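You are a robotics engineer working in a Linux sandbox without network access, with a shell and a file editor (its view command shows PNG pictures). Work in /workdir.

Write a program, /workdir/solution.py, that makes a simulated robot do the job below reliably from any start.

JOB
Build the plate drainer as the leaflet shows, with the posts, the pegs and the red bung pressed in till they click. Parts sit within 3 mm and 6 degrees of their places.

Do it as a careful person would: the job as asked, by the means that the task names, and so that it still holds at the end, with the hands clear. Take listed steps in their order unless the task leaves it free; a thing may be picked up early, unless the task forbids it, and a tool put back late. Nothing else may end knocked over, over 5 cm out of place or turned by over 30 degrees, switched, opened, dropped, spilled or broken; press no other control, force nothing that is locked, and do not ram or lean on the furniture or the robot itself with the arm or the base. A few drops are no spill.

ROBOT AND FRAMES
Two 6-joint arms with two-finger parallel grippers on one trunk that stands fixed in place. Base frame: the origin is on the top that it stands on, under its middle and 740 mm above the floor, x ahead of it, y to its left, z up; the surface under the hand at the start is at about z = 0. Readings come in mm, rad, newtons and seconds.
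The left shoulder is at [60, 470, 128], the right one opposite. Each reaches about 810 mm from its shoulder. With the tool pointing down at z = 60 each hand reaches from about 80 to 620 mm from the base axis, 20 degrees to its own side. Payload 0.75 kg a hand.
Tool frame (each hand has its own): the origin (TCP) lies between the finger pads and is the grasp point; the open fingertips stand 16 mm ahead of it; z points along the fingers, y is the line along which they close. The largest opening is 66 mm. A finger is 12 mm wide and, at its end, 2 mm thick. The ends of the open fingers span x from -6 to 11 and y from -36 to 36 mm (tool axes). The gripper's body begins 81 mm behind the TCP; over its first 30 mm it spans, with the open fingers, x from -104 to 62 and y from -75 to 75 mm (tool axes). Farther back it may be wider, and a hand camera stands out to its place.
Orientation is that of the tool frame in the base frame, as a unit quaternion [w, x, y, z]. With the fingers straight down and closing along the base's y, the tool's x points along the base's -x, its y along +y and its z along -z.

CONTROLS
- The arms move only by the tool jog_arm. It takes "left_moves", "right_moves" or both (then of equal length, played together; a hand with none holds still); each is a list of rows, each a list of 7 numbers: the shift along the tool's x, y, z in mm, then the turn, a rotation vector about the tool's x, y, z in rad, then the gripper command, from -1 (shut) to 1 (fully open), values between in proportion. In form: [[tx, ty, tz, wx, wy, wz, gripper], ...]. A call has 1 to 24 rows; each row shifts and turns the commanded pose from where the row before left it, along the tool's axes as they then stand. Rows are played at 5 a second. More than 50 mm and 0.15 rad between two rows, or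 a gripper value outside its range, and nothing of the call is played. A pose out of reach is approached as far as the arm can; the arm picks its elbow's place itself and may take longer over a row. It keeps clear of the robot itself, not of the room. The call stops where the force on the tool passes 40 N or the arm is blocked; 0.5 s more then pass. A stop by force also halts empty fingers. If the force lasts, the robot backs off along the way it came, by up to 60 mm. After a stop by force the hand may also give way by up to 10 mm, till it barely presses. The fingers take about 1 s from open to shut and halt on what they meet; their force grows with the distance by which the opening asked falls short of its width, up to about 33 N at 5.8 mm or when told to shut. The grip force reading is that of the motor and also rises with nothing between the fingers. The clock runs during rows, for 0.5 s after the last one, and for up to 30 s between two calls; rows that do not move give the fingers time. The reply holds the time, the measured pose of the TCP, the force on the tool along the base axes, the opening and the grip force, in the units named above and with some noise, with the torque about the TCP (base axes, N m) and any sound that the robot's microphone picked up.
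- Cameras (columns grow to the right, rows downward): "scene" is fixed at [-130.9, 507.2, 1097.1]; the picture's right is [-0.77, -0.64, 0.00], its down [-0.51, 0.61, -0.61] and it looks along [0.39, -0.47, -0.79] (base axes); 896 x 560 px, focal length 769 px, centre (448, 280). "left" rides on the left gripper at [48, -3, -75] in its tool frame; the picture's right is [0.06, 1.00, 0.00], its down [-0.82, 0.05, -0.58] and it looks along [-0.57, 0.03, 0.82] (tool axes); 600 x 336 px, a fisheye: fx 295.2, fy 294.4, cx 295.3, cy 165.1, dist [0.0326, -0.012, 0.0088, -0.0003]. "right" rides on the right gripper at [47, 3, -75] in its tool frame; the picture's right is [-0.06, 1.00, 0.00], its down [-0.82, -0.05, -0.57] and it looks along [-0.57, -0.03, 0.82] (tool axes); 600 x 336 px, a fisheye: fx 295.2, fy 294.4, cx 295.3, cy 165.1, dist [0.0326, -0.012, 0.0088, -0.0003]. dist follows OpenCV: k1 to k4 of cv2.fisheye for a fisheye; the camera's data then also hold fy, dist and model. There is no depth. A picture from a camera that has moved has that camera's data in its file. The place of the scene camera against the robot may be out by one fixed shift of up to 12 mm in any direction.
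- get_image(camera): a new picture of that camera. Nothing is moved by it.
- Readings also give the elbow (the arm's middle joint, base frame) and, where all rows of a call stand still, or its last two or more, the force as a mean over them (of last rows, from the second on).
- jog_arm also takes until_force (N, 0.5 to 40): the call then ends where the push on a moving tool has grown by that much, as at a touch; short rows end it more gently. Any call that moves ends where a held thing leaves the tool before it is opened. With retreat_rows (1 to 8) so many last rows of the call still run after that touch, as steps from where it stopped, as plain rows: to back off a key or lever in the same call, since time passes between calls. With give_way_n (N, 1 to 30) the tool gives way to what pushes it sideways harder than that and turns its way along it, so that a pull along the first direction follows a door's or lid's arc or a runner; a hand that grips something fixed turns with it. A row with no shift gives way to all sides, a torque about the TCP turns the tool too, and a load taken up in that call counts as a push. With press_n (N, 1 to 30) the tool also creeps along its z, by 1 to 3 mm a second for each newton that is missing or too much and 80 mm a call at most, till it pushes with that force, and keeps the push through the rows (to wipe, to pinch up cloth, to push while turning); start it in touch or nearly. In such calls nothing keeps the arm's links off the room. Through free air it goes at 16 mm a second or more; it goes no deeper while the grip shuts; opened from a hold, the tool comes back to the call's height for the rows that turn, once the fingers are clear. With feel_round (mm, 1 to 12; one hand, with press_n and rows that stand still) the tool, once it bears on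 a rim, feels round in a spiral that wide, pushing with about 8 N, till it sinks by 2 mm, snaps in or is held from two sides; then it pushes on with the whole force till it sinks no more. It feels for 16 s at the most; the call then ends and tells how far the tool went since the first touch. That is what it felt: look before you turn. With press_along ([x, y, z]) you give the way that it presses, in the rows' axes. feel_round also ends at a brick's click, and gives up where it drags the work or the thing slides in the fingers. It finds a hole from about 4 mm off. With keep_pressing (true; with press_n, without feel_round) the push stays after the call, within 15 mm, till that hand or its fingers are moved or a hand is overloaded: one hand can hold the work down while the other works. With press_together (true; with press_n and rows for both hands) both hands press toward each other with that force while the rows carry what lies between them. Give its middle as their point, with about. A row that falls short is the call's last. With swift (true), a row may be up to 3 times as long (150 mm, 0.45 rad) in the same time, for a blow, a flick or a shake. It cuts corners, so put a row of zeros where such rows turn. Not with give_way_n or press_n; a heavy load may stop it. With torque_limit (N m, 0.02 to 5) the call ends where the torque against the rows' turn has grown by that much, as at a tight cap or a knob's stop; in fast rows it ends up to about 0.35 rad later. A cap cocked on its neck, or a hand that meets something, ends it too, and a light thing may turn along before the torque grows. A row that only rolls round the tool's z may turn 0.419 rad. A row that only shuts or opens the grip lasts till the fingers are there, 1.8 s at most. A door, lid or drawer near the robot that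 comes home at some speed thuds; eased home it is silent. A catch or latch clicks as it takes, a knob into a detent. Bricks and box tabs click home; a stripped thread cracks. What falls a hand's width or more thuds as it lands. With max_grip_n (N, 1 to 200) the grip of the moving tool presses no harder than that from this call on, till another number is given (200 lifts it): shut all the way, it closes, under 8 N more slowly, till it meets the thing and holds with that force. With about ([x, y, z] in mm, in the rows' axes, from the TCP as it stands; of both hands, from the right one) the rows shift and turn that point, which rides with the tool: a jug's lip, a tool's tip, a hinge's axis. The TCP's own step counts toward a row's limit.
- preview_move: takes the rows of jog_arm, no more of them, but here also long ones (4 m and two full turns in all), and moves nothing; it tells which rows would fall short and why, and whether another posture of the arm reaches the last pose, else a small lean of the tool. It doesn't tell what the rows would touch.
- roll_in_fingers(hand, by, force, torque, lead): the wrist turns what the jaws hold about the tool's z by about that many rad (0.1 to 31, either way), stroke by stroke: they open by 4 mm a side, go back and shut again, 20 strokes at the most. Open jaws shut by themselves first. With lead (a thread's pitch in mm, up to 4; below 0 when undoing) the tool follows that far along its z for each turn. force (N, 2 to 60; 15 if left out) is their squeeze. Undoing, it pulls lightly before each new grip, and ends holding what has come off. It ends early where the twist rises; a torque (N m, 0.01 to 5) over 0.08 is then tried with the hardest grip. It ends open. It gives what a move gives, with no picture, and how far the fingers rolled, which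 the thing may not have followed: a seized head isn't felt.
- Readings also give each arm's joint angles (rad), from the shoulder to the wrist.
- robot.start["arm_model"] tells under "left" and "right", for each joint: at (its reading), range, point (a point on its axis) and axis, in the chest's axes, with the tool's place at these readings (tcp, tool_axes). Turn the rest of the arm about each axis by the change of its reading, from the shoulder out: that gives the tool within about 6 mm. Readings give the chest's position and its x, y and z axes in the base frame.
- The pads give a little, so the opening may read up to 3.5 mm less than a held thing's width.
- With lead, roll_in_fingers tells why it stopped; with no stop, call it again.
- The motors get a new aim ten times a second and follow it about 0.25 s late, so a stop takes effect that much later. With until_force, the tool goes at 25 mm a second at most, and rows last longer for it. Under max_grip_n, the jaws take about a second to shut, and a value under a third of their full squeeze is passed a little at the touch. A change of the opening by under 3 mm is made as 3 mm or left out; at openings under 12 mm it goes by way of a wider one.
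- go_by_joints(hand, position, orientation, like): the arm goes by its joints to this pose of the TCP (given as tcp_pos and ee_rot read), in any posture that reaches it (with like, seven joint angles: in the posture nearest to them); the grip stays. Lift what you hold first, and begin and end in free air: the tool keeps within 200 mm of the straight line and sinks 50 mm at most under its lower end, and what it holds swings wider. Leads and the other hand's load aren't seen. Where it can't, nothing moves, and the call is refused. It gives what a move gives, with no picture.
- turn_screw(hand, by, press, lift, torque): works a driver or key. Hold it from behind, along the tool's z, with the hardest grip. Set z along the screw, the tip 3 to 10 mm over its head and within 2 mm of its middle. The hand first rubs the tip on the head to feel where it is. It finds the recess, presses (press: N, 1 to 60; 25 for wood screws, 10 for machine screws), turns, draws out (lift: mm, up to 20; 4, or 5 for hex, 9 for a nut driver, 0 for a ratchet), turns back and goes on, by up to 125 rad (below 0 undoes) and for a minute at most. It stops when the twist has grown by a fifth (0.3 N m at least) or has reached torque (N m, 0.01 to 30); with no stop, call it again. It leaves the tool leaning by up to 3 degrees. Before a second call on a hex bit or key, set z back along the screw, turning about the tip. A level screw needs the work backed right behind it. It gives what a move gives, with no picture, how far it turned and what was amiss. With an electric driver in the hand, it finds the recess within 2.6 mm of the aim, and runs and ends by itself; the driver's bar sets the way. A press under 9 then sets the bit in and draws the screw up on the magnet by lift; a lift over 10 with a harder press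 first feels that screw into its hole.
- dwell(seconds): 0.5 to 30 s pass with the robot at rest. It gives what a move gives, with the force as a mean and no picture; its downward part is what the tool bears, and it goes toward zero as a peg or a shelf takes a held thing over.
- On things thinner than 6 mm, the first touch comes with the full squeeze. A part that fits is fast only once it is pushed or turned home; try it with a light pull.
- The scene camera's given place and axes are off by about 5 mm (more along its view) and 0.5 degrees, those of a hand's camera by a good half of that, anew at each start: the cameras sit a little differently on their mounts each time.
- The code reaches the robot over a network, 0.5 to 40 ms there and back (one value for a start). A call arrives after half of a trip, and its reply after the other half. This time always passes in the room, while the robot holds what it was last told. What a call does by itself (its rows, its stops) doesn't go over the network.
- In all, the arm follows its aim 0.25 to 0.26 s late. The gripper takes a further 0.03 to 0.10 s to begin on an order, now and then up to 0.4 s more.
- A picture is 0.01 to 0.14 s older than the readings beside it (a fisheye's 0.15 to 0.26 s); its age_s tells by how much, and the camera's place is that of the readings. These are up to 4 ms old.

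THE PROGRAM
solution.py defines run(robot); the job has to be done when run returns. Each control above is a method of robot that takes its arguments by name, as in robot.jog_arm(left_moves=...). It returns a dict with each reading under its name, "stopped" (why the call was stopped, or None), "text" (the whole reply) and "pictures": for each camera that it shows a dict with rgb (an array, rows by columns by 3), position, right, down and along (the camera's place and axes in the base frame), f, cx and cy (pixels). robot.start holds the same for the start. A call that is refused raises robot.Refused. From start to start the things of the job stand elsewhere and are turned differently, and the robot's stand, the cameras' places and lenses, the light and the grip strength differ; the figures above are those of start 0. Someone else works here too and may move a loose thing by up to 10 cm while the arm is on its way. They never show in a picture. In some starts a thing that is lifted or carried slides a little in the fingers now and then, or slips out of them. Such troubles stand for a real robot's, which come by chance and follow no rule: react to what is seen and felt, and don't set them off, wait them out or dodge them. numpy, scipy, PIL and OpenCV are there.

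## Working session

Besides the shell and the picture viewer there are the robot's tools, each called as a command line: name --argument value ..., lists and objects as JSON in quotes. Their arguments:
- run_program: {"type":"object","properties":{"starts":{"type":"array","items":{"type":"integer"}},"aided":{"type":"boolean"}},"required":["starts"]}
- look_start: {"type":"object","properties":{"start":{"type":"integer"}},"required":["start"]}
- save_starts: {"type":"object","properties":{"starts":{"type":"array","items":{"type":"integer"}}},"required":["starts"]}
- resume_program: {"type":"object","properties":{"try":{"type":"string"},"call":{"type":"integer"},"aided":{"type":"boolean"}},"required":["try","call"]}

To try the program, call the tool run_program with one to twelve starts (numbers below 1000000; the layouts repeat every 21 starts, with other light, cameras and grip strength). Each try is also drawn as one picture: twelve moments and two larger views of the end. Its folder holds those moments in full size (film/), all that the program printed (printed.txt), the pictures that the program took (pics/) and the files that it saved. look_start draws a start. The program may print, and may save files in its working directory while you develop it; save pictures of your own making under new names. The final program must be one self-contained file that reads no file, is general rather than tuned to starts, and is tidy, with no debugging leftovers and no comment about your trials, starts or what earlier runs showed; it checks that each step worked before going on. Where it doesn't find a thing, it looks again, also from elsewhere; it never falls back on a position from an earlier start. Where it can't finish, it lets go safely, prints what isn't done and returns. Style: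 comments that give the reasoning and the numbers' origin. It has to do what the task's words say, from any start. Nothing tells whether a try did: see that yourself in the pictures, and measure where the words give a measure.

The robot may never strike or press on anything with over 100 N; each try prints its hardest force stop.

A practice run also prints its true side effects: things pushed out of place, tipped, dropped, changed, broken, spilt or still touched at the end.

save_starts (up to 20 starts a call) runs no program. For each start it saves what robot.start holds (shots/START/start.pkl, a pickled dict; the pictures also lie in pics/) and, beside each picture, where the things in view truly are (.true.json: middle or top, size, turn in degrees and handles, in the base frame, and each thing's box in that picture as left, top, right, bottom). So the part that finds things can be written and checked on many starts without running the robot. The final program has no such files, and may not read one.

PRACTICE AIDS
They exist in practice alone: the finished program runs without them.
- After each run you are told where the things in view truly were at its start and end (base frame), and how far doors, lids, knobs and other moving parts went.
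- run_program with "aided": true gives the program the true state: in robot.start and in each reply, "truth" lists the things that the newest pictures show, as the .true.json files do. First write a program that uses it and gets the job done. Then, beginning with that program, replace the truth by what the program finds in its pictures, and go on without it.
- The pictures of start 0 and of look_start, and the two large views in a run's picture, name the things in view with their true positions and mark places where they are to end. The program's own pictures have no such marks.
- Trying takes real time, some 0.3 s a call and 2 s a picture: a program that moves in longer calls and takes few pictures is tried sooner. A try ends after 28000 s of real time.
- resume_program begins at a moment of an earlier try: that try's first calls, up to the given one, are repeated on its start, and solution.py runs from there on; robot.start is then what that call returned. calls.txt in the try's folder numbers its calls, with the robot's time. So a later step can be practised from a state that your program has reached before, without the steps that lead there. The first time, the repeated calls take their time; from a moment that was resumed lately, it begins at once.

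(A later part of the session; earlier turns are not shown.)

```bash
cd /workdir; cat src/85_passing* src/90_job* rec.py none.py fake.py
```

```text
# ---------------------------------------------------------------------------------------------
# Fetching: getting a part into a hand that can fit it, if need be by way of the other hand.
# ---------------------------------------------------------------------------------------------

class Fetcher(Handler):
    def fetch(self, parts, seat):
        """Get the handiest of some like parts into a hold that is good for a seat."""
        for _ in range(5):
            fittings = {arm: self.holds(arm, parts[0], seat.place, seat.depth + self.CLEAR, seat.kind.grasps)
                        for arm in self.arms}
            part = next((part for part in parts if part.holder in self.arms), None)
            if part is None:
                self.pick(*self.choose(parts, fittings))
            elif part.holder.grasp in fittings[part.holder]:
                return part
            else:
                self.pass_on(part, fittings)
        raise Trouble(f"the {seat.kind.name} can't be brought to its seat")

    def choose(self, parts, fittings):
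        """Which arm is to take which part, and how: straight to its seat if that can be done."""
        def options(grasps_of):
            found = [(cost + fittings[arm].get(grasp, (0,))[0], arm, part, grasp, turn) for arm in self.arms for part in parts
                     for grasp, (cost, turn) in self.holds(arm, part, part.place, self.rise(part), grasps_of(arm)).items()]
            return [option[1:] for option in sorted(found, key=lambda option: option[0])]

        for option in options(fittings.get):
            return option
        kind = parts[0].kind
        for arm, part, grasp, turn in options(lambda _: kind.grasps + kind.offers)[:12]:
            if self.passage(arm, part, grasp, inverse(grasp.tool), fittings):
                return arm, part, grasp, turn
        raise Trouble(f"the {kind.name} is out of reach")

    def passage(self, giver, part, grasp, seat, fittings):
        return (self.relay if part.kind.stands else self.handover)(giver, part, grasp, seat, fittings)

    def pass_on(self, part, fittings):
        giver = part.holder
        self.park(self.other(giver))
        passage = self.passage(giver, part, giver.grasp, part.seat, fittings)
        if not passage:
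            raise Trouble(f"the {part.kind.name} can't be passed on")
        if part.kind.stands:
            self.set_down(part, *passage)
        else:
            self.travel(giver, passage[0])
            self.pick(self.other(giver), part, *passage[1:])

    def relay(self, giver, part, grasp, seat, fittings):
        """A free place on the table where the giver can leave a part and a fitting hold can take it."""
        kind, space = part.kind, self.space(giver, part, other_angles=self.parking(self.other(giver)))
        yaws = np.arange(0, 2 * np.pi / len(kind.turns), 30 * DEG)
        places = []
        for taker, x, y in product(self.arms, range(150, 520, 30), range(-420, 240, 30)):
            if fittings[taker]:
                # An arm works best some 400 mm from its shoulder.
                far = sum((np.hypot(*(arm.chain.points[0, :2] - (x, y))) - 400) ** 2 for arm in (giver, taker))
                places += [(far, taker, on_table(x, y, yaw)) for yaw in yaws]
        free = ((taker, place) for _, taker, place in sorted(places, key=lambda place: place[0])
                if space.gap(moved_balls(place, kind.shape.balls), 26) > 25)
        found = []
        for taker, place in islice(free, 60):
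            for cost, turn in space.visits(place, kind, grasp, seat, self.CLEAR + 10, 1):
                easiest = sorted(fittings[taker], key=fittings[taker].get)[:6]
                for other, (more, _) in self.holds(taker, part, place, self.CLEAR + 10, easiest).items():
                    found.append((cost + more + fittings[taker][other][0], place @ turn))
            if len(found) > 12:
                break
        return min(found, key=lambda option: option[0])[1:] if found else None

    def handover(self, giver, part, grasp, seat, fittings):
        """A posture in which the giver can hold out a part, and the other hand's grasp and turn."""
        taker, pairs = self.other(giver), []
        held = load(grasp.width)
        leaving = np.vstack([moved_balls(shift(z=-back), load(grasp.opening)) for back in (0, 15, 40)])
        for other, turn in product(fittings[taker], part.kind.turns):
            tool = seat @ turn @ other.tool         # the taker's, in the giver's frame
            coming = np.vstack([moved_balls(tool @ shift(z=-back), load(other.opening)) for back in (0, 15, 40)])
            room = min(Space.between(held, coming), Space.between(leaving, moved_balls(tool, load(other.width))))
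            if room > 9:
                pairs.append((fittings[taker][other][0] + 20 / min(room, 25), other, turn, tool))
        options = []
        for cost, other, turn, tool in sorted(pairs, key=lambda pair: pair[0])[:4]:
            # Both hands come from above, evenly to either side of the plumb line.
            down = unit(Z + tool[:3, 2])
            upright = Rotation.align_vectors([-Z], [down])[0].as_matrix()
            for x, y, yaw in product((260, 340), (-50, 50), np.arange(12) * 30 * DEG):
                mine = on_table(x, y, yaw, 200) @ pose(axes=upright)
                postures = giver.posture(mine), taker.posture(mine @ tool)
                if giver.ease(postures[0]) > 0.05 and taker.ease(postures[1]) > 0.05:
                    options.append((cost + sum(map(strain, postures)), mine, other, turn, tool))
        space = self.space(giver, part, other_angles=self.parking(taker))
        for _, mine, other, turn, tool in sorted(options, key=lambda option: option[0])[:12]:
            going = space.stretch(mine, mine @ shift(z=-STANDOFF), load(grasp.opening))
            if going and space.clearance(going[0], load(grasp.width, part, seat)) > FAR:
                theirs = self.space(taker, part, other_angles=going[0], other_gap=grasp.width)
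                if theirs.stretch(mine @ tool, mine @ tool @ shift(z=-STANDOFF), load(other.opening)):
                    return going[0], other, turn
        return None


# ---------------------------------------------------------------------------------------------
# The job.
# ---------------------------------------------------------------------------------------------

class Builder(Fetcher):
    def __init__(self, robot):
        super().__init__(robot)
        self.fitted = []

    def seats(self, base):
        """The leaflet's steps, in order."""
        yield Seat(BUNG, base, shift(*DRAIN, 9), 7)
        for x in HOOP_XS:
            yield Seat(HOOP, base, shift(x, 0, 8), 24)
        for socket in PEG_SOCKETS:
            yield Seat(PEG, base, shift(*socket, 8), 18)
        yield Seat(CADDY, base, shift(*FENCE, FLOOR), 16)
        yield Seat(DIVIDER, self.all(CADDY)[0], shift(z=3) @ spin(Z, 90 * DEG), 82)
        for corner in CORNERS:
            yield Seat(POST, base, shift(*corner, 10), 18)
        for y in (84, -84):
            yield Seat(LONG_RAIL, base, shift(0, y, 98), 22)
        for x in (-134, 134):
            yield Seat(SHORT_RAIL, base, shift(x, 0, 108) @ spin(Z, 90 * DEG), 12)

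    def at_hand(self, seat):
        """The parts still to be had for a seat. Whatever is lost and needed is looked for first."""
        parts = [part for part in self.all(seat.kind) if part not in self.fitted]
        for thing in [seat.holder.root] + [part.root for part in parts]:
            if thing.lost:
                self.hunt(thing)
        # A part that was left badly in this seat, or is in a hand, is dealt with before any other.
        return [part for part in parts if part.holder is seat.holder or part.holder in self.arms] or parts

    def secure(self, part, seat, clicked):
        """Make sure that a part is home. A click tells so; else it has to show there, within 2 mm."""
        for presses_left in (2, 1, 0):
            if clicked:
                return
            aside, above, lean = self.inspect(part, seat)
            if aside > 2.5 or above > seat.depth - 2 or not (part.kind.presses and presses_left):
                break
            clicked = self.press_home(part)
        if max(aside, above) > 2.2 or lean > 5 * DEG:
            raise Trouble(f"the {part.kind.name} does not sit right")

    def recover(self):
        """After any trouble: see what the hands still hold, and draw empty ones back."""
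        for arm in self.arms:
            with suppress(Trouble):
                for part in self.contents(arm):
                    self.check_grip(part)
            with suppress(Trouble):
                if not self.contents(arm) and arm.grasp and arm.place[2, 3] < 150:
                    self.withdraw(arm)

    def install(self, seat):
        for tries_left in range(5, -1, -1):
            try:
                part = self.fetch(self.at_hand(seat), seat)
                self.secure(part, seat, self.fit(part, seat))
                return self.fitted.append(part)
            except Trouble as trouble:
                print(f"Fitting a {seat.kind.name}: {trouble}.")
                self.recover()
                if not tries_left:
                    raise

    def build(self):
        for seat in self.seats(self.survey()):
            self.install(seat)

    def finish(self):
        for arm in self.arms:
            with suppress(Trouble):
                self.park(arm)


def run(robot):
    builder = Builder(robot)
    try:
        builder.build()
    except Trouble as trouble:
        print(f"Not done: {trouble}.")
    builder.finish()
class Rec:
    """Development wrapper: records every call and reply."""
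    def __init__(s,robot):
        import time
        s._r=robot;s.start=robot.start;s.Refused=robot.Refused;s.log=[('start',{},s._strip(robot.start))];s._t=time.time()
    def _strip(s,o):
        o=dict(o);o['pictures']={c:{k:v for k,v in p.items() if k!='rgb'} for c,p in o.get('pictures',{}).items()};return o
    def __getattr__(s,n):
        def f(**k):
            o=getattr(s._r,n)(**k);s.log.append((n,k,s._strip(o)))
            for c,p in o.get('pictures',{}).items():
                import cv2,os
                os.makedirs('im',exist_ok=True);cv2.imwrite(f'im/{len(s.log)-1:04d}_{c}.png',p['rgb'][...,::-1])
            return o
        return f
    def save(s):
        import pickle,time
        pickle.dump(s.log,open('log.pkl','wb'));print('real time',round(time.time()-s._t),'from',time.strftime('%H:%M:%S',time.gmtime(s._t)))
import os,time,pickle,traceback
np.set_printoptions(suppress=True,linewidth=200,precision=2)
_LOG=[None]
def note(*a):
    if _LOG[0] is None:_LOG[0]=open('trace.txt','w',buffering=1)
    print(*a,file=_LOG[0])
_see=Bench.see
def _see2(B,ph,t,*a,**k):
    g,d=B.chart.guess(ph,t);m=B.measure;box=[]
    B.measure=lambda *x:(box.append(m(*x)),box[-1])[1]
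    try:ok=_see(B,ph,t,*a,**k)
    finally:del B.measure
    f=box[-1];e=six_of(inverse(g)@f.place)
    note(f'   [{ph.n}] {ph.arm.side[0]} {t.kind.name} n={f.count} s={f.support:.2f}',e[:3].round(1),(e[3:]/DEG).round(1),'' if ok else 'REJECTED')
    ph.shown=getattr(ph,'shown',[])+[t];snap(B,ph,ph.shown);return ok
Bench.see=_see2
_photo=Arm.photograph
def _photo2(a):
    p=_photo(a);p.n=len(a.robot.log)-1;return p
Arm.photograph=_photo2
def snap(B,ph,things):
    os.makedirs('ov',exist_ok=True)
    pickle.dump(dict(side=ph.arm.side,cam=ph.camera,clear=cv2.imencode('.png',ph.clear)[1],things=[(t.kind.name,t.place,t in things or t.holder in things and t.holder.kind in PACKED) for t in B.things]),open(f'ov/{ph.n:04d}.pkl','wb'))
_REF=[None]
_play=Arm.play
def _play2(a,commands,**k):
    try:_play(a,commands,**k)
    finally:
        o=a.robot.log[-1][2];said=' | '.join(l for l in o['text'].split('\n') if not l.startswith(('left','right','clock','chest')))
        if _REF[0] and _REF[0][0] is a:
            e=_REF[0][1]();note(f'    {len(a.robot.log)-1}',e.round(1),'F',np.array(o.get(a.side+'_mean force',o[a.side+'_contact_force'])).round(1),'gap',a.gap,'lag',((a.command-a.angles)*1e3).round().astype(int),said)
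        elif said:note(f'    {len(a.robot.log)-1}',a.side,said)
Arm.play=_play2
def traced(cls,name,ref=None):
    f=getattr(cls,name)
    def g(B,*a,**k):
        def d(x):
            if isinstance(x,(Thing,Seat)):return x.kind.name
            if isinstance(x,Arm):return x.side
            if isinstance(x,Grasp):return 'grasp'+str([(K.grasps+K.offers+K.presses).index(x) for K in KINDS_ if x in K.grasps+K.offers+K.presses])
            return x if isinstance(x,(int,float,str)) else ''
        R=B.right.robot;note('>',name,*map(d,a),f'#{len(R.log)}',f"t={[o['clock'] for _,_,o in R.log[-40:] if 'clock' in o][-1]} cpu={time.process_time():.0f}")
        old=_REF[0]
        if ref:_REF[0]=ref(B,*a)
        try:
            r=f(B,*a,**k)
            if r is not None:note('<',name,r if not isinstance(r,(Thing,Seat)) else r.place[:3,3])
            return r
        except Trouble as e:note('! ',name,e);raise
        finally:_REF[0]=old
    setattr(cls,name,g)
KINDS_=[k for k in list(globals().values()) if isinstance(k,Kind)]
def _lower_ref(B,part,goal,depth,stop):
    return part.holder,lambda:(moved(part.place,part.kind.tips[:2])-moved(goal(depth)@part.seat,part.kind.tips[:2])).ravel()
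def _press_ref(B,arm,*a):
    r=arm.place;return arm,lambda:pose_error(arm.place,r)*(1,1,1,57,57,57)
_pr=Handler.press;Handler.press=lambda B,*a:_pr(*a)
traced(Handler,'lower',_lower_ref);traced(Handler,'press',_press_ref)
for n_ in('pick','reach_for','fit','inspect','press_home','shows_in','set_down','watch'):traced(Handler,n_)
for n_ in('hunt','confirm','find','calibrate'):traced(Surveyor,n_)
for n_ in('install','recover'):traced(Builder,n_)
_run=run
def run(robot):
    robot=Rec(robot)
    try:_run(robot)
    except Exception:
        note(traceback.format_exc());print(traceback.format_exc()[-300:])
    finally:robot.save()

"""Kinematic stand-in for the robot, to catch crashes before a real try."""
import pickle,numpy as np,sys,os,time
ns={};exec(open('/workdir/solution.py').read(),ns);globals().update({k:v for k,v in ns.items() if k[0]!='_'})
FG={'left':5,'right':5}
class Fake:
    class Refused(Exception):pass
    def __init__(s,n):
        s.start=pickle.load(open(f'/workdir/shots/{n%21}/start.pkl','rb'));s.A={d:Arm(s,d) for d in('left','right')};s.o=dict(s.start,pictures={},stopped=None,text='')
    def jog_arm(s,**k):
        for d,a in s.A.items():
            for r in k.get(d+'_moves',[]):
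                assert np.linalg.norm(r[:3])<=50 and np.linalg.norm(r[3:6])<=.15
                g=a.chain.forward(a.command)[0]@nudge(np.array(r[:6]))
                for _ in range(4):t,J=a.chain.slopes(a.command);a.command=a.command+np.linalg.lstsq(J,pose_error(g,t),rcond=None)[0]
                a.angles=np.clip(a.angles,a.command-a.lag(a.command,np.ones(6)),a.command-a.lag(a.command,-np.ones(6)))
                s.o[d+'_finger_gap']=max(33*(r[6]+1),FG[d])
            t=a.chain.forward(a.angles)[0];q=Rotation.from_matrix(t[:3,:3]).as_quat()
            s.o[d+'_tcp_pos']=t[:3,3];s.o[d+'_ee_rot']=[q[3],*q[:3]];s.o[d+'_joint angles']=np.insert(a.angles,2,0)
        return dict(s.o)
    def get_image(s,camera):
        a=s.A[camera];c=a.chain.forward(a.angles)[0]@a.given_mount
        return dict(text='',pictures={camera:dict(s.start['pictures'][camera],rgb=np.zeros((336,600,3),np.uint8)+9,position=c[:3,3],right=c[:3,0],down=c[:3,1],along=c[:3,2])})
Bench.see=lambda B,ph,t,*a,**k:True
_r=Handler.reach_for
def _r2(B,arm,part,g,t):
    FG[arm.side]=max(g.width-1,0);return _r(B,arm,part,g,t)
Handler.reach_for=_r2
def _press(B,arm,most,travel):arm.clicked=most>20
Handler.press=_press
exec(open('/workdir/xt.py').read())
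ROOMS={1:(744,-637),18:(744,-686)}
def survey(B):
    T={}
    for name,x,y,yaw in TRUE[n%21]:T.setdefault(name,[]).append(on_table(x,y,yaw*DEG))
    b=T['drainer base'][0];lx=b[0,3]+130
    if n%21==10:lx=545
    B.add(ROOM,on_table(*ROOMS.get(n%21,(744,-585)),0),flat(10,1));B.add(LEAFLET,on_table(lx,b[1,3],0),flat(10,1));B.add(LEAFLET,on_table(542,510,0),flat(10,1))
    base=B.add(BASE,b,flat(1,.3))
    h=T['plate hoop'];c=np.mean([t[:3,3] for t in h],0)
    stand=B.add(STAND,pose(c,h[0][:3,:3]),flat(5,1.5));block=B.add(BLOCK,T['corner post'][0]@shift(45,20),flat(5,2))
    for H in(stand,block):
        for k,s in PACKED[H.kind]:B.add(k,s,spread(.2,.3),H)
    for name,k in(('spoon caddy',CADDY),('drain bung',BUNG),('long rail',LONG_RAIL),('short rail',SHORT_RAIL)):
        for t in T.get(name,[]):B.add(k,t,flat(5,2))
    for a in B.arms:a.photograph()
    return base
Surveyor.survey=survey
if len(sys.argv)>1 and sys.argv[1]=='quick':
    sys.argv.pop(1);Handler.watch=lambda B,p,u=():B.other(p.holder).angles
if __name__=='__main__':
  for n in map(int,sys.argv[1:]):
    os.makedirs(f'/tmp/f_start{n}',exist_ok=True);os.chdir(f'/tmp/f_start{n}');ns['_LOG'][0]=None;print('==',n,flush=True);ns['run'](Fake(n))
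```

```bash
cd /workdir; cat dv.py ov.py st.py lg.py xt.py t10.py; ls runs; ls runs/013* | head -40; du -sh runs; df -h . | tail -1; nproc; free -m
```

```text
"""Offline helpers."""
import glob,json,pickle,time,sys
for _f in sorted(glob.glob('/workdir/src/*.py')): exec(compile(open(_f).read(),_f,'exec'))
np.set_printoptions(suppress=True,linewidth=200,precision=2)
def loadpic(png):
    c=json.load(open(png[:-4]+'.json'));c['rgb']=cv2.imread(png)[...,::-1];return c
def campose(c): return pose(c['position'],Rotation.from_matrix(np.array([c['right'],c['down'],c['along']]).T).as_matrix())
def toolpose(o,side):
    q=o[side+'_ee_rot'];return pose(o[side+'_tcp_pos'],Rotation.from_quat([*q[1:],q[0]]).as_matrix())
def runpics(run):
    log=pickle.load(open(run+'/log.pkl','rb'));last=log[0][2];out=[]
    for i,(n,k,o) in enumerate(log):
        if 'left_tcp_pos' in o:last=o
        if n=='get_image':
            c=dict(o['pictures'][k['camera']]);c['rgb']=cv2.imread(f"{run}/im/{i:04d}_{k['camera']}.png")[...,::-1]
            out.append((i,k['camera'],c,last))
    return out
def overlay(ph,items,s=3,crop=None,gamma=0.8,mask=True):
    im=cv2.resize((255*(np.clip(ph.rgb,0,255)/255)**gamma).astype(np.uint8),None,fx=s,fy=s,interpolation=cv2.INTER_CUBIC)[...,::-1].copy()
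    if mask:
        cs,_=cv2.findContours(cv2.resize(ph.clear,None,fx=s,fy=s,interpolation=cv2.INTER_NEAREST),cv2.RETR_LIST,cv2.CHAIN_APPROX_SIMPLE);cv2.drawContours(im,cs,-1,(255,0,255),1)
    for it in items:
        sh,pl=it[:2];oth=[x[:2] for x in items if x is not it]
        p,px,n,c,num=ph.edges(sh,pl,oth)
        oe=it[2][num] if len(it)>2 and it[2] is not None else np.ones(len(num))
        for a,b,w in zip(px,n,oe):
            a=(a+0.5)*s-0.5;t=b[::-1]*(1,-1)*max(1,s*0.7)
            cv2.line(im,tuple(((a-t)*16).astype(int)),tuple(((a+t)*16).astype(int)),(0,255,0) if w>0.3 else (0,0,255),1,cv2.LINE_AA,4)
    if crop:im=im[int(crop[1]*s):int(crop[3]*s),int(crop[0]*s):int(crop[2]*s)]
    return im
def tile(ims,out,cols=2):
    h=max(i.shape[0] for i in ims);w=max(i.shape[1] for i in ims);M=np.zeros((h*((len(ims)+cols-1)//cols),w*min(cols,len(ims)),3),np.uint8)
    for k,i in enumerate(ims):M[k//cols*h:k//cols*h+i.shape[0],k%cols*w:k%cols*w+i.shape[1]]=i
    cv2.imwrite('/workdir/v/'+out+'.png',M)
def triang(obs):
    A=np.zeros((3,3));b=np.zeros(3)
    for o,d in obs:
        M=np.eye(3)-np.outer(d,d);A+=M;b+=M@o
    return np.linalg.solve(A,b)
def bundle(build,par,views,free,doubt,iters=4,reach=3.0,shared=False,psig=2.0,verbose=True):
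    """views: list of dict(ph,place,guess,others,arg). Refines model parameters and poses together."""
    par=dict(par);hold=np.linalg.inv(doubt);nf=len(free)
    for it in range(iters):
        nv=1 if shared else len(views);H=np.zeros((nf+6*nv,)*2);g=np.zeros(nf+6*nv);sup=[];res=[]
        cache={}
        for k,v in enumerate(views):
            arg=v.get('arg',())
            if arg not in cache:cache[arg]=(build(par,*arg),[build({**par,n:par[n]+1e-3},*arg) for n in free])
            sh,shs=cache[arg];ph=v['ph'];pl=v['place'];eye=inverse(pl)[:3,3]
            p,px,n,c,num=ph.edges(sh,pl,v.get('others',()))
            if len(p)<6:continue
            rows=np.einsum('ni,nij->nj',n,ph.slopes(pl,p));J=np.zeros((len(p),len(g)))
            for j,s2 in enumerate(shs):
                if len(s2.samples)!=len(sh.samples):continue
                p2,_,_,_,n2=s2.facing(eye);full=np.full((len(sh.samples),3),np.nan);full[n2]=p2
                J[:,j]=np.nan_to_num(dots(rows[:,:3],(full[num]-p)/1e-3))
            o=nf+(0 if shared else 6*k);J[:,o:o+6]=rows
            wh,cl=ph.crossings(px,n,c,reach);w=cl*np.exp(-0.5*(wh/(reach*0.45))**2);b=np.arange(len(p)),w.argmax(1);w=w[b];r=wh[b]
            H+=(J.T*w)@J;g+=J.T@(w*r);sup.append(w.mean());res.append(np.sqrt((w*r*r).sum()/w.sum()))
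            oe=np.full(len(sh.samples),np.nan);oe[num]=w;v['on']=oe
            if not shared or k==0:H[o:o+6,o:o+6]+=hold;g[o:o+6]-=hold@six_of(inverse(v['guess'])@pl)
        H[:nf,:nf]+=np.eye(nf)/psig**2;d=np.linalg.solve(H+1e-9*np.eye(len(H)),g)
        for j,n in enumerate(free):par[n]+=d[j]
        for k,v in enumerate(views):o=nf+(0 if shared else 6*k);v['place']=v['place']@nudge(d[o:o+6])
    sd=np.sqrt(np.diag(np.linalg.inv(H+1e-9*np.eye(len(H))))[:nf])
    if verbose:print('support %.2f rms %.2f'%(np.mean(sup),np.mean(res)),' '.join(f'{n}={par[n]:.2f}({s:.2f})' for n,s in zip(free,sd)))
    return par
def nominal_ik(chain,goal,q):
    q=q.copy()
    for _ in range(30):
        t,J=chain.slopes(q);e=pose_error(goal,t)
        if abs(e).max()<1e-6:break
        q+=np.linalg.lstsq(J,e,rcond=None)[0]
    return q
def fake_robot(run):
    log=pickle.load(open(run+'/log.pkl','rb'))
    class Fake:
        start=dict(log[0][2]);start['pictures']={s:loadpic(f'{run}/pics/000_{s}.png') for s in('left','right')}
        def get_image(s,camera):return {'pictures':{camera:s.pic}}
    return Fake(),log
def joint_log(run,side):
    """per jog call: index, rows' joint commands, measured angles, reply"""
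    rob,log=fake_robot(run);A=Arm(rob,side);cmd=A.angles.copy();out=[]
    for i,(n,k,o) in enumerate(log):
        if n!='jog_arm' or side+'_moves' not in k:continue
        T=A.chain.forward(cmd)[0];cs=[]
        for r in k[side+'_moves']:
            T=T@nudge(np.array(r[:6]));cmd=nominal_ik(A.chain,T,cmd);cs.append(cmd)
        A.read(o);out.append((i,np.array(cs),A.angles.copy(),o,k))
        if o['stopped']:cmd=A.angles.copy()
    return out
def plot(series,w=600,h=260,title=''):
    im=np.full((h,w,3),255,np.uint8);al=np.concatenate([np.asarray(s,float) for s in series]);lo,hi=al.min(),al.max();hi+=1e-9
    cols=[(0,0,0),(0,0,255),(255,0,0),(0,150,0),(200,0,200),(0,160,200),(120,120,120)]
    for s,c in zip(series,cols):
        pts=np.c_[np.linspace(10,w-10,len(s)),h-10-(np.asarray(s)-lo)/(hi-lo)*(h-30)]
        cv2.polylines(im,[(pts*16).astype(np.int32)],False,c,1,cv2.LINE_AA,4)
        for p in pts:cv2.circle(im,tuple(p.astype(int)),2,c,-1)
    cv2.putText(im,f'{title} [{lo:.1f},{hi:.1f}]',(5,14),0,0.45,(0,0,0));return im
def replay(run,verbose=False):
    rob,log=fake_robot(run);A={s:Arm(rob,s) for s in('left','right')}
    for a in A.values():a.find_fingers(rob.start['pictures'][a.side])
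    ch=Chart(list(A.values()));ch.put('base',on_table(395,-200,-90*DEG),30,6);S=[];P={}
    for i,cam,c,o in runpics(run):
        if cam=='scene':continue
        a=A[cam];a.read(o);q=a.angles.copy();rob.pic=c;ph=a.photograph();P[i]=ph;ph.number=i
        g,d=ch.guess(ph,'base');f=ph.search(BASE,g,d);e=six_of(inverse(g)@f.place)
        ok=ch.absorb(ph,'base',f) if f.support>0.55 and f.count>150 else None
        if verbose:print(i,cam,'sup %.2f'%f.support,f.count,e[:3],e[3:]/DEG,ok,(ph.angles-q)*1e3)
        if ok:S.append((ph,'base',f))
        if len(S) in(5,10) and ok:ch.rework(S)
    ch.rework(S)
    for ph in P.values():ph.cam=ch.camera(ph);ph.maps={}
    return rob,A,ch,P
def views():
    D=pickle.load(open('/workdir/views.pkl','rb'));out={}
    for n,(P,T) in D.items():
        Q={}
        for i,d in P.items():
            p=Photo.__new__(Photo);p.__dict__=dict(d,rgb=d['rgb'].astype(np.float32));Q[i]=p
        out[n]=(Q,T)
    return out
def crop_at(ph,point,half=(110,80),s=4,items=(),gamma=.7):
    c=ph.project(moved(inverse(ph.cam),point));x=int(np.clip(c[0]-half[0],0,600-2*half[0]));y=int(np.clip(c[1]-half[1],0,336-2*half[1]))
    im=overlay(ph,list(items),s,(x,y,x+2*half[0],y+2*half[1]),gamma,False).copy();cv2.putText(im,f'{ph.number} @{x},{y}',(3,16),0,.55,(0,255,255),1);return im
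def survey_set(run,cal=True):
    """HandPhotos of a run, with the arms as calibrated at its end."""
    rob,log=fake_robot(run);A={s:Arm(rob,s) for s in('left','right')};C=pickle.load(open(run+'/cal.pkl','rb'));P={}
    for s,a in A.items():
        a.mount=C[s][1]
        if cal:a.errors=C[s][0]
    for i,cam,c,o in runpics(run):
        for a in A.values():a.read(o)
        rob.pic=c;P[i]=A[cam].photograph();P[i].number=i;P[i].reply=o;P[i].cam=P[i].camera
    return rob,A,P
def bgr(p,w=600,g=1):
    im=cv2.resize((255*(np.clip(p.rgb,0,255)/255)**g).astype(np.uint8)[...,::-1],None,fx=w/600,fy=w/600,interpolation=cv2.INTER_AREA if w<600 else cv2.INTER_CUBIC).copy();cv2.putText(im,f'{p.number}',(3,14),0,.5,(0,255,255));return im
def truth(n):
    ns={};exec(open('/workdir/xt.py').read(),ns);T={}
    for name,x,y,yaw in ns['TRUE'][n%21]:T.setdefault(name,[]).append(on_table(x,y,yaw*DEG))
    h=T['plate hoop'];c=np.mean([t[:3,3] for t in h],0)
    return {BASE:T['drainer base'],STAND:[pose(c,h[0][:3,:3])],BLOCK:[T['corner post'][0]@shift(45,20)],CADDY:T['spoon caddy'],BUNG:T['drain bung'],LONG_RAIL:T['long rail'],SHORT_RAIL:T['short rail']}
"""ov.py RUN n1 n2 ... : overlays of the chart on the run's pictures. n may be n:x0,y0,x1,y1"""
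from dv import *
KINDS={k.name:k for k in list(globals().values()) if isinstance(k,Kind)}
def loadov(run,n,log=None):
    log=log or pickle.load(open(run+'/log.pkl','rb'));d=pickle.load(open(f'{run}/ov/{n:04d}.pkl','rb'))
    c=dict(log[n][2]['pictures'][d['side']]);c['rgb']=cv2.imread(f"{run}/im/{n:04d}_{d['side']}.png")[...,::-1]
    ph=Photo(c);ph.clear=cv2.imdecode(d['clear'],0);ph.cam=d['cam'];ph.number=n
    return ph,[(KINDS[k],p,s) for k,p,s in d['things']]
def show(run,n,crop=None,w=900,draw=True,log=None):
    ph,T=loadov(run,n,log);crop=crop or (0,0,600,336);s=w/(crop[2]-crop[0])
    im=cv2.resize((255*(np.clip(ph.rgb,0,255)/255)**.75).astype(np.uint8),None,fx=s,fy=s,interpolation=cv2.INTER_CUBIC)[...,::-1].copy()
    items=[(k.shape,inverse(ph.cam)@p) for k,p,_ in T]
    for (k,p,on),it in zip(T,items):
        if not(on and draw):continue
        _,px,nn,_,_=ph.edges(*it,[x for x in items if x is not it])
        for a,b in zip(px,nn):
            a=(a+.5)*s-.5;t=b[::-1]*(1,-1)*max(1,s*.4);cv2.line(im,tuple(((a-t)*16).astype(int)),tuple(((a+t)*16).astype(int)),(0,255,0) if k.name in('base','stand','block') else (255,0,255),1,cv2.LINE_AA,4)
    im=im[int(crop[1]*s):int(crop[3]*s),int(crop[0]*s):int(crop[2]*s)].copy();cv2.putText(im,f'{run[5:]} {n}',(3,16),0,.55,(0,255,255),1);return im
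if __name__=='__main__':
    ims=[];crop=None;w=800;cols=2;draw=True
    for a in sys.argv[1:]:
        if a.startswith('runs'):run=a.rstrip('/');log=pickle.load(open(run+'/log.pkl','rb'))
        elif a.startswith('c='):crop=tuple(map(int,a[2:].split(','))) if a[2:] else None
        elif a.startswith('w='):w=int(a[2:]);cols=1800//w
        elif a.startswith('d='):draw=a=='d=1'
        else:ims.append(show(run,int(a),crop,w,draw,log))
    tile(ims,'a',cols)
"""st.py RUNS: attempts for each part"""
import sys,re
for run in sys.argv[1:]:
    out=[];cur=None
    try:L=open(run+'/trace.txt').read().split('\n')
    except Exception:continue
    for l in L:
        if l.startswith('> install'):
            k=l.split()[2];cur=[{'long':'L','short':'S','bung':'B','hoop':'h','peg':'g','caddy':'C','divider':'D','post':'p'}[k],''];out.append(cur)
        elif cur:
            for key,c in(('> lower','.'),('> set_down','v'),('> pick','^'),('> press_home','P'),('> hunt','?'),('> recover','!')):
                if l.startswith(key):cur[1]+=c
            if 'left the tool' in l and l.startswith('    '):cur[1]+='X'
            elif 'stopped' in l and l.startswith('    '):cur[1]+='F'
    t=[l for l in L if ' cpu=' in l][-1].split()[-2:]
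    print(run.split('start')[1],' '.join(a+('' if b=='^.' else b) for a,b in out),*t)
"""lg.py RUN a b : the calls a..b"""
import pickle,sys,numpy as np
np.set_printoptions(suppress=True,linewidth=200,precision=1)
log=pickle.load(open(sys.argv[1]+'/log.pkl','rb'))
for i in range(int(sys.argv[2]),int(sys.argv[3])+1):
    n,k,o=log[i]
    if n!='jog_arm':print(i,n,k);continue
    s='left' if 'left_moves' in k else 'right';m=np.array(k[s+'_moves'])
    print(i,s[0],len(m),'rows',f't={o["clock"]}',np.array(o[s+'_tcp_pos']),'F',np.array(o[s+'_contact_force']),'gap',o[s+'_finger_gap'],'grip',o[s+'_grasp_force'],' | '.join(l for l in o['text'].split('\n') if not l.startswith(('left','right','clock','chest')))[:150])
TRUE={0: [('drainer base', 411.0, -190.0, -86.0), ('plate hoop', 358.0, 160.0, -92.0), ('plate hoop', 357.0, 130.0, -92.0), ('plate hoop', 356.0, 100.0, -92.0), ('plate hoop', 355.0, 70.0, -92.0), ('plate hoop', 354.0, 40.0, -92.0), ('plate hoop', 353.0, 10.0, -92.0), ('spoon caddy', 456.0, -456.0, -56.0), ('caddy divider', 359.0, 190.0, -2.0), ('long rail', 153.0, -71.0, 76.0), ('short rail', 383.0, 251.0, -6.0), ('long rail', 226.0, -340.0, -90.0), ('short rail', 476.0, 90.0, -91.0), ('drain bung', 625.0, 110.0, -159.0), ('corner post', 279.0, -411.0, -65.0), ('corner post', 298.0, -452.0, -65.0)], 1: [('drainer base', 404.0, -223.0, -90.0), ('plate hoop', 401.0, 131.0, -110.0), ('plate hoop', 391.0, 103.0, -110.0), ('plate hoop', 381.0, 75.0, -110.0), ('plate hoop', 370.0, 47.0, -110.0), ('plate hoop', 360.0, 19.0, -110.0), ('plate hoop', 350.0, -10.0, -110.0), ('spoon caddy', 451.0, -516.0, -106.0), ('caddy divider', 411.0, 160.0, -20.0), ('long rail', 135.0, -191.0, 56.0), ('short rail', 248.0, 49.0, -95.0), ('long rail', 316.0, -603.0, -9.0), ('short rail', 500.0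, 77.0, -88.0), ('drain bung', 575.0, 170.0, -70.0), ('corner post', 206.0, -451.0, -57.0), ('corner post', 230.0, -489.0, -57.0)], 2: [('drainer base', 410.0, -184.0, -90.0), ('plate hoop', 342.0, 186.0, -84.0), ('plate hoop', 345.0, 156.0, -84.0), ('plate hoop', 348.0, 126.0, -84.0), ('plate hoop', 351.0, 96.0, -84.0), ('plate hoop', 354.0, 66.0, -84.0), ('plate hoop', 357.0, 36.0, -84.0), ('spoon caddy', 457.0, -514.0, 180.0), ('caddy divider', 339.0, 216.0, 6.0), ('long rail', 228.0, 126.0, 98.0), ('short rail', 440.0, 156.0, -89.0), ('long rail', 208.0, -228.0, 79.0), ('short rail', 495.0, 173.0, -85.0), ('drain bung', 117.0, -61.0, -78.0), ('corner post', 260.0, -424.0, -95.0), ('corner post', 256.0, -469.0, -95.0)], 3: [('drainer base', 397.0, -180.0, -81.0), ('plate hoop', 344.0, 192.0, -97.0), ('plate hoop', 340.0, 162.0, -97.0), ('plate hoop', 337.0, 133.0, -97.0), ('plate hoop', 333.0, 103.0, -97.0), ('plate hoop', 329.0, 73.0, -97.0), ('plate hoop', 326.0, 43.0, -97.0), ('spoon caddy', 468.0, -448.0, -99.0), ('caddy divider', 348.0, 222.0, -7.0), ('long rail', 230.0, -6.0, -95.0), ('short rail', 127.0, 226.0, -143.0), ('long rail', 107.0, -179.0, 73.0), ('short rail', 588.0, 134.0, -175.0), ('drain bung', 166.0, 5.0, -39.0), ('corner post', 334.0, -396.0, -110.0), ('corner post', 319.0, -439.0, -110.0)], 4: [('drainer base', 409.0, -158.0, -93.0), ('plate hoop', 289.0, 186.0, -82.0), ('plate hoop', 293.0, 156.0, -82.0), ('plate hoop', 297.0, 126.0, -82.0), ('plate hoop', 301.0, 97.0, -82.0), ('plate hoop', 305.0, 67.0, -82.0), ('plate hoop', 309.0, 37.0, -82.0), ('spoon caddy', 429.0, -413.0, -14.0), ('caddy divider', 285.0, 216.0, 8.0), ('long rail', 161.0, -245.0, -103.0), ('short rail', 446.0, 134.0, -91.0), ('long rail', 366.0, -535.0, -2.0), ('short rail',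 631.0, 123.0, 28.0), ('drain bung', 162.0, 39.0, 54.0), ('corner post', 281.0, -358.0, -91.0), ('corner post', 280.0, -403.0, -91.0)], 5: [('drainer base', 372.0, -153.0, -94.0), ('plate hoop', 331.0, 218.0, -93.0), ('plate hoop', 330.0, 188.0, -93.0), ('plate hoop', 329.0, 158.0, -93.0), ('plate hoop', 327.0, 128.0, -93.0), ('plate hoop', 326.0, 98.0, -93.0), ('plate hoop', 324.0, 68.0, -93.0), ('spoon caddy', 424.0, -416.0, -160.0), ('caddy divider', 333.0, 248.0, -3.0), ('long rail', 226.0, -10.0, -90.0), ('short rail', 441.0, 225.0, 86.0), ('long rail', 72.0, -224.0, -143.0), ('short rail', 525.0, 147.0, -83.0), ('drain bung', 103.0, -38.0, -173.0), ('corner post', 264.0, -413.0, -118.0), ('corner post', 243.0, -453.0, -118.0)], 6: [('drainer base', 399.0, -177.0, -88.0), ('plate hoop', 344.0, 173.0, -66.0), ('plate hoop', 356.0, 146.0, -66.0), ('plate hoop', 368.0, 119.0, -66.0), ('plate hoop', 380.0, 91.0, -66.0), ('plate hoop', 392.0, 64.0, -66.0), ('plate hoop', 405.0, 36.0, -66.0), ('spoon caddy', 566.0, -482.0, 74.0), ('caddy divider', 332.0, 201.0, 24.0), ('long rail', 233.0, -36.0, -87.0), ('short rail', 98.0, 221.0, -19.0), ('long rail', 130.0, -222.0, 103.0), ('short rail', 608.0, 153.0, 118.0), ('drain bung', 156.0, 37.0, 52.0), ('corner post', 213.0, -304.0, -91.0), ('corner post', 212.0, -349.0, -91.0)], 7: [('drainer base', 410.0, -186.0, -87.0), ('plate hoop', 321.0, 191.0, -93.0), ('plate hoop', 320.0, 161.0, -93.0), ('plate hoop', 318.0, 131.0, -93.0), ('plate hoop', 316.0, 101.0, -93.0), ('plate hoop', 315.0, 71.0, -93.0), ('plate hoop', 313.0, 41.0, -93.0), ('spoon caddy', 501.0, -505.0, -174.0), ('caddy divider', 323.0, 221.0, -3.0), ('long rail', 160.0, 106.0, 88.0), ('short rail', 425.0, 143.0, 86.0), ('long rail', 121.0, -232.0, 89.0), ('short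 rail', 501.0, 153.0, -74.0), ('drain bung', 235.0, -39.0, 2.0), ('corner post', 343.0, -414.0, -93.0), ('corner post', 341.0, -459.0, -93.0)], 8: [('drainer base', 385.0, -185.0, -83.0), ('plate hoop', 326.0, 167.0, -90.0), ('plate hoop', 326.0, 137.0, -90.0), ('plate hoop', 326.0, 107.0, -90.0), ('plate hoop', 326.0, 77.0, -90.0), ('plate hoop', 327.0, 47.0, -90.0), ('plate hoop', 327.0, 17.0, -90.0), ('spoon caddy', 511.0, -493.0, -101.0), ('caddy divider', 326.0, 197.0, 0.0), ('long rail', 155.0, 148.0, 79.0), ('short rail', 482.0, 164.0, -116.0), ('long rail', 106.0, -190.0, 118.0), ('short rail', 610.0, 167.0, 106.0), ('drain bung', 252.0, 269.0, 165.0), ('corner post', 197.0, -381.0, -91.0), ('corner post', 196.0, -426.0, -91.0)], 9: [('drainer base', 398.0, -172.0, -97.0), ('plate hoop', 324.0, 186.0, -106.0), ('plate hoop', 316.0, 157.0, -106.0), ('plate hoop', 307.0, 129.0, -106.0), ('plate hoop', 299.0, 100.0, -106.0), ('plate hoop', 290.0, 71.0, -106.0), ('plate hoop', 282.0, 42.0, -106.0), ('spoon caddy', 550.0, -492.0, 77.0), ('caddy divider', 332.0, 215.0, -16.0), ('long rail', 146.0, -11.0, -81.0), ('short rail', 427.0, 168.0, -95.0), ('long rail', 229.0, -231.0, -90.0), ('short rail', 600.0, 150.0, 67.0), ('drain bung', 235.0, 333.0, -41.0), ('corner post', 291.0, -433.0, -82.0), ('corner post', 297.0, -478.0, -82.0)], 10: [('drainer base', 378.0, -186.0, -92.0), ('plate hoop', 284.0, 157.0, -89.0), ('plate hoop', 285.0, 127.0, -89.0), ('plate hoop', 285.0, 97.0, -89.0), ('plate hoop', 286.0, 67.0, -89.0), ('plate hoop', 286.0, 37.0, -89.0), ('plate hoop', 286.0, 7.0, -89.0), ('spoon caddy', 505.0, -480.0, -145.0), ('caddy divider', 284.0, 187.0, 1.0), ('long rail', 99.0, 36.0, -82.0), ('short rail', 556.0, 183.0, -174.0), ('long rail', 122.0, -261.0, -39.0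), ('short rail', 514.0, -82.0, 91.0), ('drain bung', 573.0, 237.0, 173.0), ('corner post', 328.0, -385.0, -93.0), ('corner post', 325.0, -430.0, -93.0)], 11: [('drainer base', 386.0, -181.0, -89.0), ('plate hoop', 225.0, 185.0, -75.0), ('plate hoop', 232.0, 156.0, -75.0), ('plate hoop', 240.0, 127.0, -75.0), ('plate hoop', 247.0, 98.0, -75.0), ('plate hoop', 255.0, 69.0, -75.0), ('plate hoop', 262.0, 40.0, -75.0), ('spoon caddy', 504.0, -497.0, -41.0), ('caddy divider', 217.0, 214.0, 15.0), ('long rail', 122.0, -205.0, 66.0), ('short rail', 146.0, 294.0, 12.0), ('long rail', 247.0, -337.0, -89.0), ('short rail', 455.0, 180.0, 75.0), ('drain bung', 369.0, 52.0, -137.0), ('corner post', 307.0, -433.0, -85.0), ('corner post', 311.0, -478.0, -85.0)], 12: [('drainer base', 368.0, -169.0, -89.0), ('plate hoop', 328.0, 175.0, -87.0), ('plate hoop', 330.0, 145.0, -87.0), ('plate hoop', 332.0, 115.0, -87.0), ('plate hoop', 334.0, 85.0, -87.0), ('plate hoop', 335.0, 55.0, -87.0), ('plate hoop', 337.0, 25.0, -87.0), ('spoon caddy', 388.0, -457.0, 131.0), ('caddy divider', 327.0, 205.0, 3.0), ('long rail', 237.0, -53.0, -91.0), ('short rail', 433.0, 108.0, -98.0), ('long rail', 87.0, -214.0, -105.0), ('short rail', 504.0, 17.0, 86.0), ('drain bung', 227.0, 145.0, -133.0), ('corner post', 255.0, -402.0, -106.0), ('corner post', 242.0, -445.0, -106.0)], 13: [('drainer base', 398.0, -159.0, -83.0), ('plate hoop', 313.0, 199.0, -90.0), ('plate hoop', 313.0, 169.0, -90.0), ('plate hoop', 313.0, 139.0, -90.0), ('plate hoop', 312.0, 109.0, -90.0), ('plate hoop', 312.0, 79.0, -90.0), ('plate hoop', 312.0, 49.0, -90.0), ('spoon caddy', 475.0, -406.0, -172.0), ('caddy divider', 313.0, 229.0, 0.0), ('long rail', 186.0, 33.0, 78.0), ('short rail', 461.0, 116.0, -92.0), ('long rail', 205.0, -325.0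, -96.0), ('short rail', 602.0, 137.0, -12.0), ('drain bung', 402.0, 116.0, -135.0), ('corner post', 292.0, -368.0, -99.0), ('corner post', 285.0, -412.0, -99.0)], 14: [('drainer base', 419.0, -181.0, -92.0), ('plate hoop', 333.0, 195.0, -89.0), ('plate hoop', 333.0, 165.0, -89.0), ('plate hoop', 334.0, 135.0, -89.0), ('plate hoop', 335.0, 105.0, -89.0), ('plate hoop', 336.0, 75.0, -89.0), ('plate hoop', 336.0, 45.0, -89.0), ('spoon caddy', 509.0, -481.0, -71.0), ('caddy divider', 332.0, 225.0, 1.0), ('long rail', 166.0, -92.0, -114.0), ('short rail', 455.0, 87.0, -90.0), ('long rail', 181.0, -388.0, -89.0), ('short rail', 539.0, 151.0, -112.0), ('drain bung', 147.0, 142.0, 5.0), ('corner post', 366.0, -428.0, -127.0), ('corner post', 339.0, -463.0, -127.0)], 15: [('drainer base', 413.0, -154.0, -89.0), ('plate hoop', 261.0, 210.0, -82.0), ('plate hoop', 265.0, 180.0, -82.0), ('plate hoop', 270.0, 150.0, -82.0), ('plate hoop', 274.0, 120.0, -82.0), ('plate hoop', 278.0, 91.0, -82.0), ('plate hoop', 282.0, 61.0, -82.0), ('spoon caddy', 320.0, -539.0, -100.0), ('caddy divider', 257.0, 239.0, 8.0), ('long rail', 112.0, 180.0, -67.0), ('short rail', 492.0, 145.0, 91.0), ('long rail', 191.0, -329.0, 83.0), ('short rail', 619.0, 168.0, 93.0), ('drain bung', 395.0, 144.0, 163.0), ('corner post', 372.0, -348.0, -87.0), ('corner post', 374.0, -393.0, -87.0)], 16: [('drainer base', 393.0, -195.0, -93.0), ('plate hoop', 356.0, 181.0, -92.0), ('plate hoop', 355.0, 151.0, -92.0), ('plate hoop', 353.0, 121.0, -92.0), ('plate hoop', 352.0, 91.0, -92.0), ('plate hoop', 351.0, 61.0, -92.0), ('plate hoop', 350.0, 31.0, -92.0), ('spoon caddy', 531.0, -538.0, -114.0), ('caddy divider', 357.0, 211.0, -2.0), ('long rail', 199.0, -5.0, -84.0), ('short rail', 448.0, 236.0, 94.0), ('long rail',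 121.0, -195.0, 100.0), ('short rail', 629.0, 145.0, 39.0), ('drain bung', 234.0, 179.0, 42.0), ('corner post', 303.0, -429.0, -89.0), ('corner post', 304.0, -474.0, -89.0)], 17: [('drainer base', 371.0, -162.0, -92.0), ('plate hoop', 316.0, 196.0, -88.0), ('plate hoop', 317.0, 166.0, -88.0), ('plate hoop', 318.0, 136.0, -88.0), ('plate hoop', 319.0, 106.0, -88.0), ('plate hoop', 320.0, 76.0, -88.0), ('plate hoop', 321.0, 46.0, -88.0), ('spoon caddy', 458.0, -428.0, -87.0), ('caddy divider', 315.0, 226.0, 2.0), ('long rail', 113.0, -245.0, 107.0), ('short rail', 450.0, 157.0, -87.0), ('long rail', 217.0, -372.0, -97.0), ('short rail', 642.0, 155.0, 144.0), ('drain bung', 167.0, 114.0, -1.0), ('corner post', 282.0, -365.0, -86.0), ('corner post', 286.0, -410.0, -86.0)], 18: [('drainer base', 387.0, -252.0, -89.0), ('plate hoop', 317.0, 111.0, -90.0), ('plate hoop', 317.0, 81.0, -90.0), ('plate hoop', 317.0, 51.0, -90.0), ('plate hoop', 317.0, 21.0, -90.0), ('plate hoop', 316.0, -9.0, -90.0), ('plate hoop', 316.0, -39.0, -90.0), ('spoon caddy', 393.0, -543.0, -15.0), ('caddy divider', 318.0, 141.0, 0.0), ('long rail', 212.0, -164.0, -83.0), ('short rail', 436.0, 66.0, -106.0), ('long rail', 76.0, -253.0, 124.0), ('short rail', 531.0, 92.0, 111.0), ('drain bung', 201.0, 108.0, -51.0), ('corner post', 207.0, -502.0, -53.0), ('corner post', 234.0, -538.0, -53.0)], 19: [('drainer base', 409.0, -186.0, -84.0), ('plate hoop', 320.0, 204.0, -91.0), ('plate hoop', 320.0, 174.0, -91.0), ('plate hoop', 319.0, 144.0, -91.0), ('plate hoop', 319.0, 114.0, -91.0), ('plate hoop', 318.0, 84.0, -91.0), ('plate hoop', 318.0, 54.0, -91.0), ('spoon caddy', 462.0, -416.0, 120.0), ('caddy divider', 321.0, 234.0, -1.0), ('long rail', 143.0, -108.0, -89.0), ('short rail', 614.0, 184.0, -71.0), ('long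 rail', 216.0, -303.0, -87.0), ('short rail', 537.0, 148.0, -95.0), ('drain bung', 450.0, 94.0, -154.0), ('corner post', 276.0, -382.0, -89.0), ('corner post', 277.0, -427.0, -89.0)]}
from dv import *
def offline(run,keep=(0,1,2,4,5,6,7,8,10,11)):
    rob,log=fake_robot(run);B=Surveyor(rob);P=[]
    for a in B.arms:a.find_fingers()
    for k,(i,cam,c,o) in enumerate(runpics(run)):
        if k not in keep:continue
        for a in B.arms:a.read(o)
        rob.pic=c;P.append(getattr(B,cam).photograph());P[-1].number=i
    return B,P
if __name__=='__main__':
  for run in sys.argv[1:]:
    t0=time.time();B,P=offline(run);T=truth(int(run.split('start')[1]))
    B.find(B.expect(BASE),P);B.find_room(P)
    for kind in (LEAFLET, LEAFLET, STAND, BLOCK, CADDY, BUNG, LONG_RAIL, LONG_RAIL, SHORT_RAIL, SHORT_RAIL):B.find(B.expect(kind), P)
    g=T[BASE][0]@inverse(B.all(BASE)[0].place);out=[]
    for t in B.things[1:]:
        if t.holder:continue
        p=g@t.place if t.kind is not BASE else t.place
        if t.kind in T:
            q=min(T[t.kind],key=lambda q:np.linalg.norm(q[:3,3]-p[:3,3]));e=np.r_[p[:2,3]-q[:2,3],0 if t.kind is BUNG else wrap(heading(p)-heading(q),2*np.pi/len(t.kind.turns))/DEG]
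            if abs(e).max()<4.5 and not t.lost:continue
        else:e=np.r_[p[:2,3],heading(p)/DEG]
        out.append(f"{t.kind.name.split()[0]}{' MISSING' if t.lost else ''} "+','.join(f'{v:.0f}' for v in e))
    print(run[-2:],f'{time.time()-t0:.0f}s',' | '.join(out),flush=True)
002_start1
003_start0
004_start0
005_start0
006_start0
006_start1
007_start0
007_start1
007_start14
008_start0
008_start1
008_start2
008_start3
008_start4
008_start5
009_start0
009_start1
009_start2
009_start3
009_start4
009_start5
010_start0
010_start14
010_start21
010_start35
010_start42
010_start56
011_start0
011_start14
011_start21
011_start22
011_start35
011_start43
012_start22
012_start25
012_start27
012_start30
012_start31
012_start32
012_start35
012_start36
012_start37
012_start39
013_start63
013_start64
013_start65
013_start66
013_start67
013_start68
013_start69
013_start70
014_start69
runs/013_start63:
calls.txt
film
film.png
im
ov
pics
printed.txt
solution.py
trace.txt

runs/013_start64:
im
ov
pics
printed.txt
solution.py
trace.txt

runs/013_start65:
calls.txt
film
film.png
im
log.pkl
ov
pics
printed.txt
solution.py
trace.txt

runs/013_start66:
calls.txt
film
film.png
im
log.pkl
ov
pics
printed.txt
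1.6G	runs
/dev/vda        252G  3.4G   78G   5% /
2
               total        used        free      shared  buff/cache   available
Mem:            3984         355        3564          13         299        3629
Swap:              0           0           0
```

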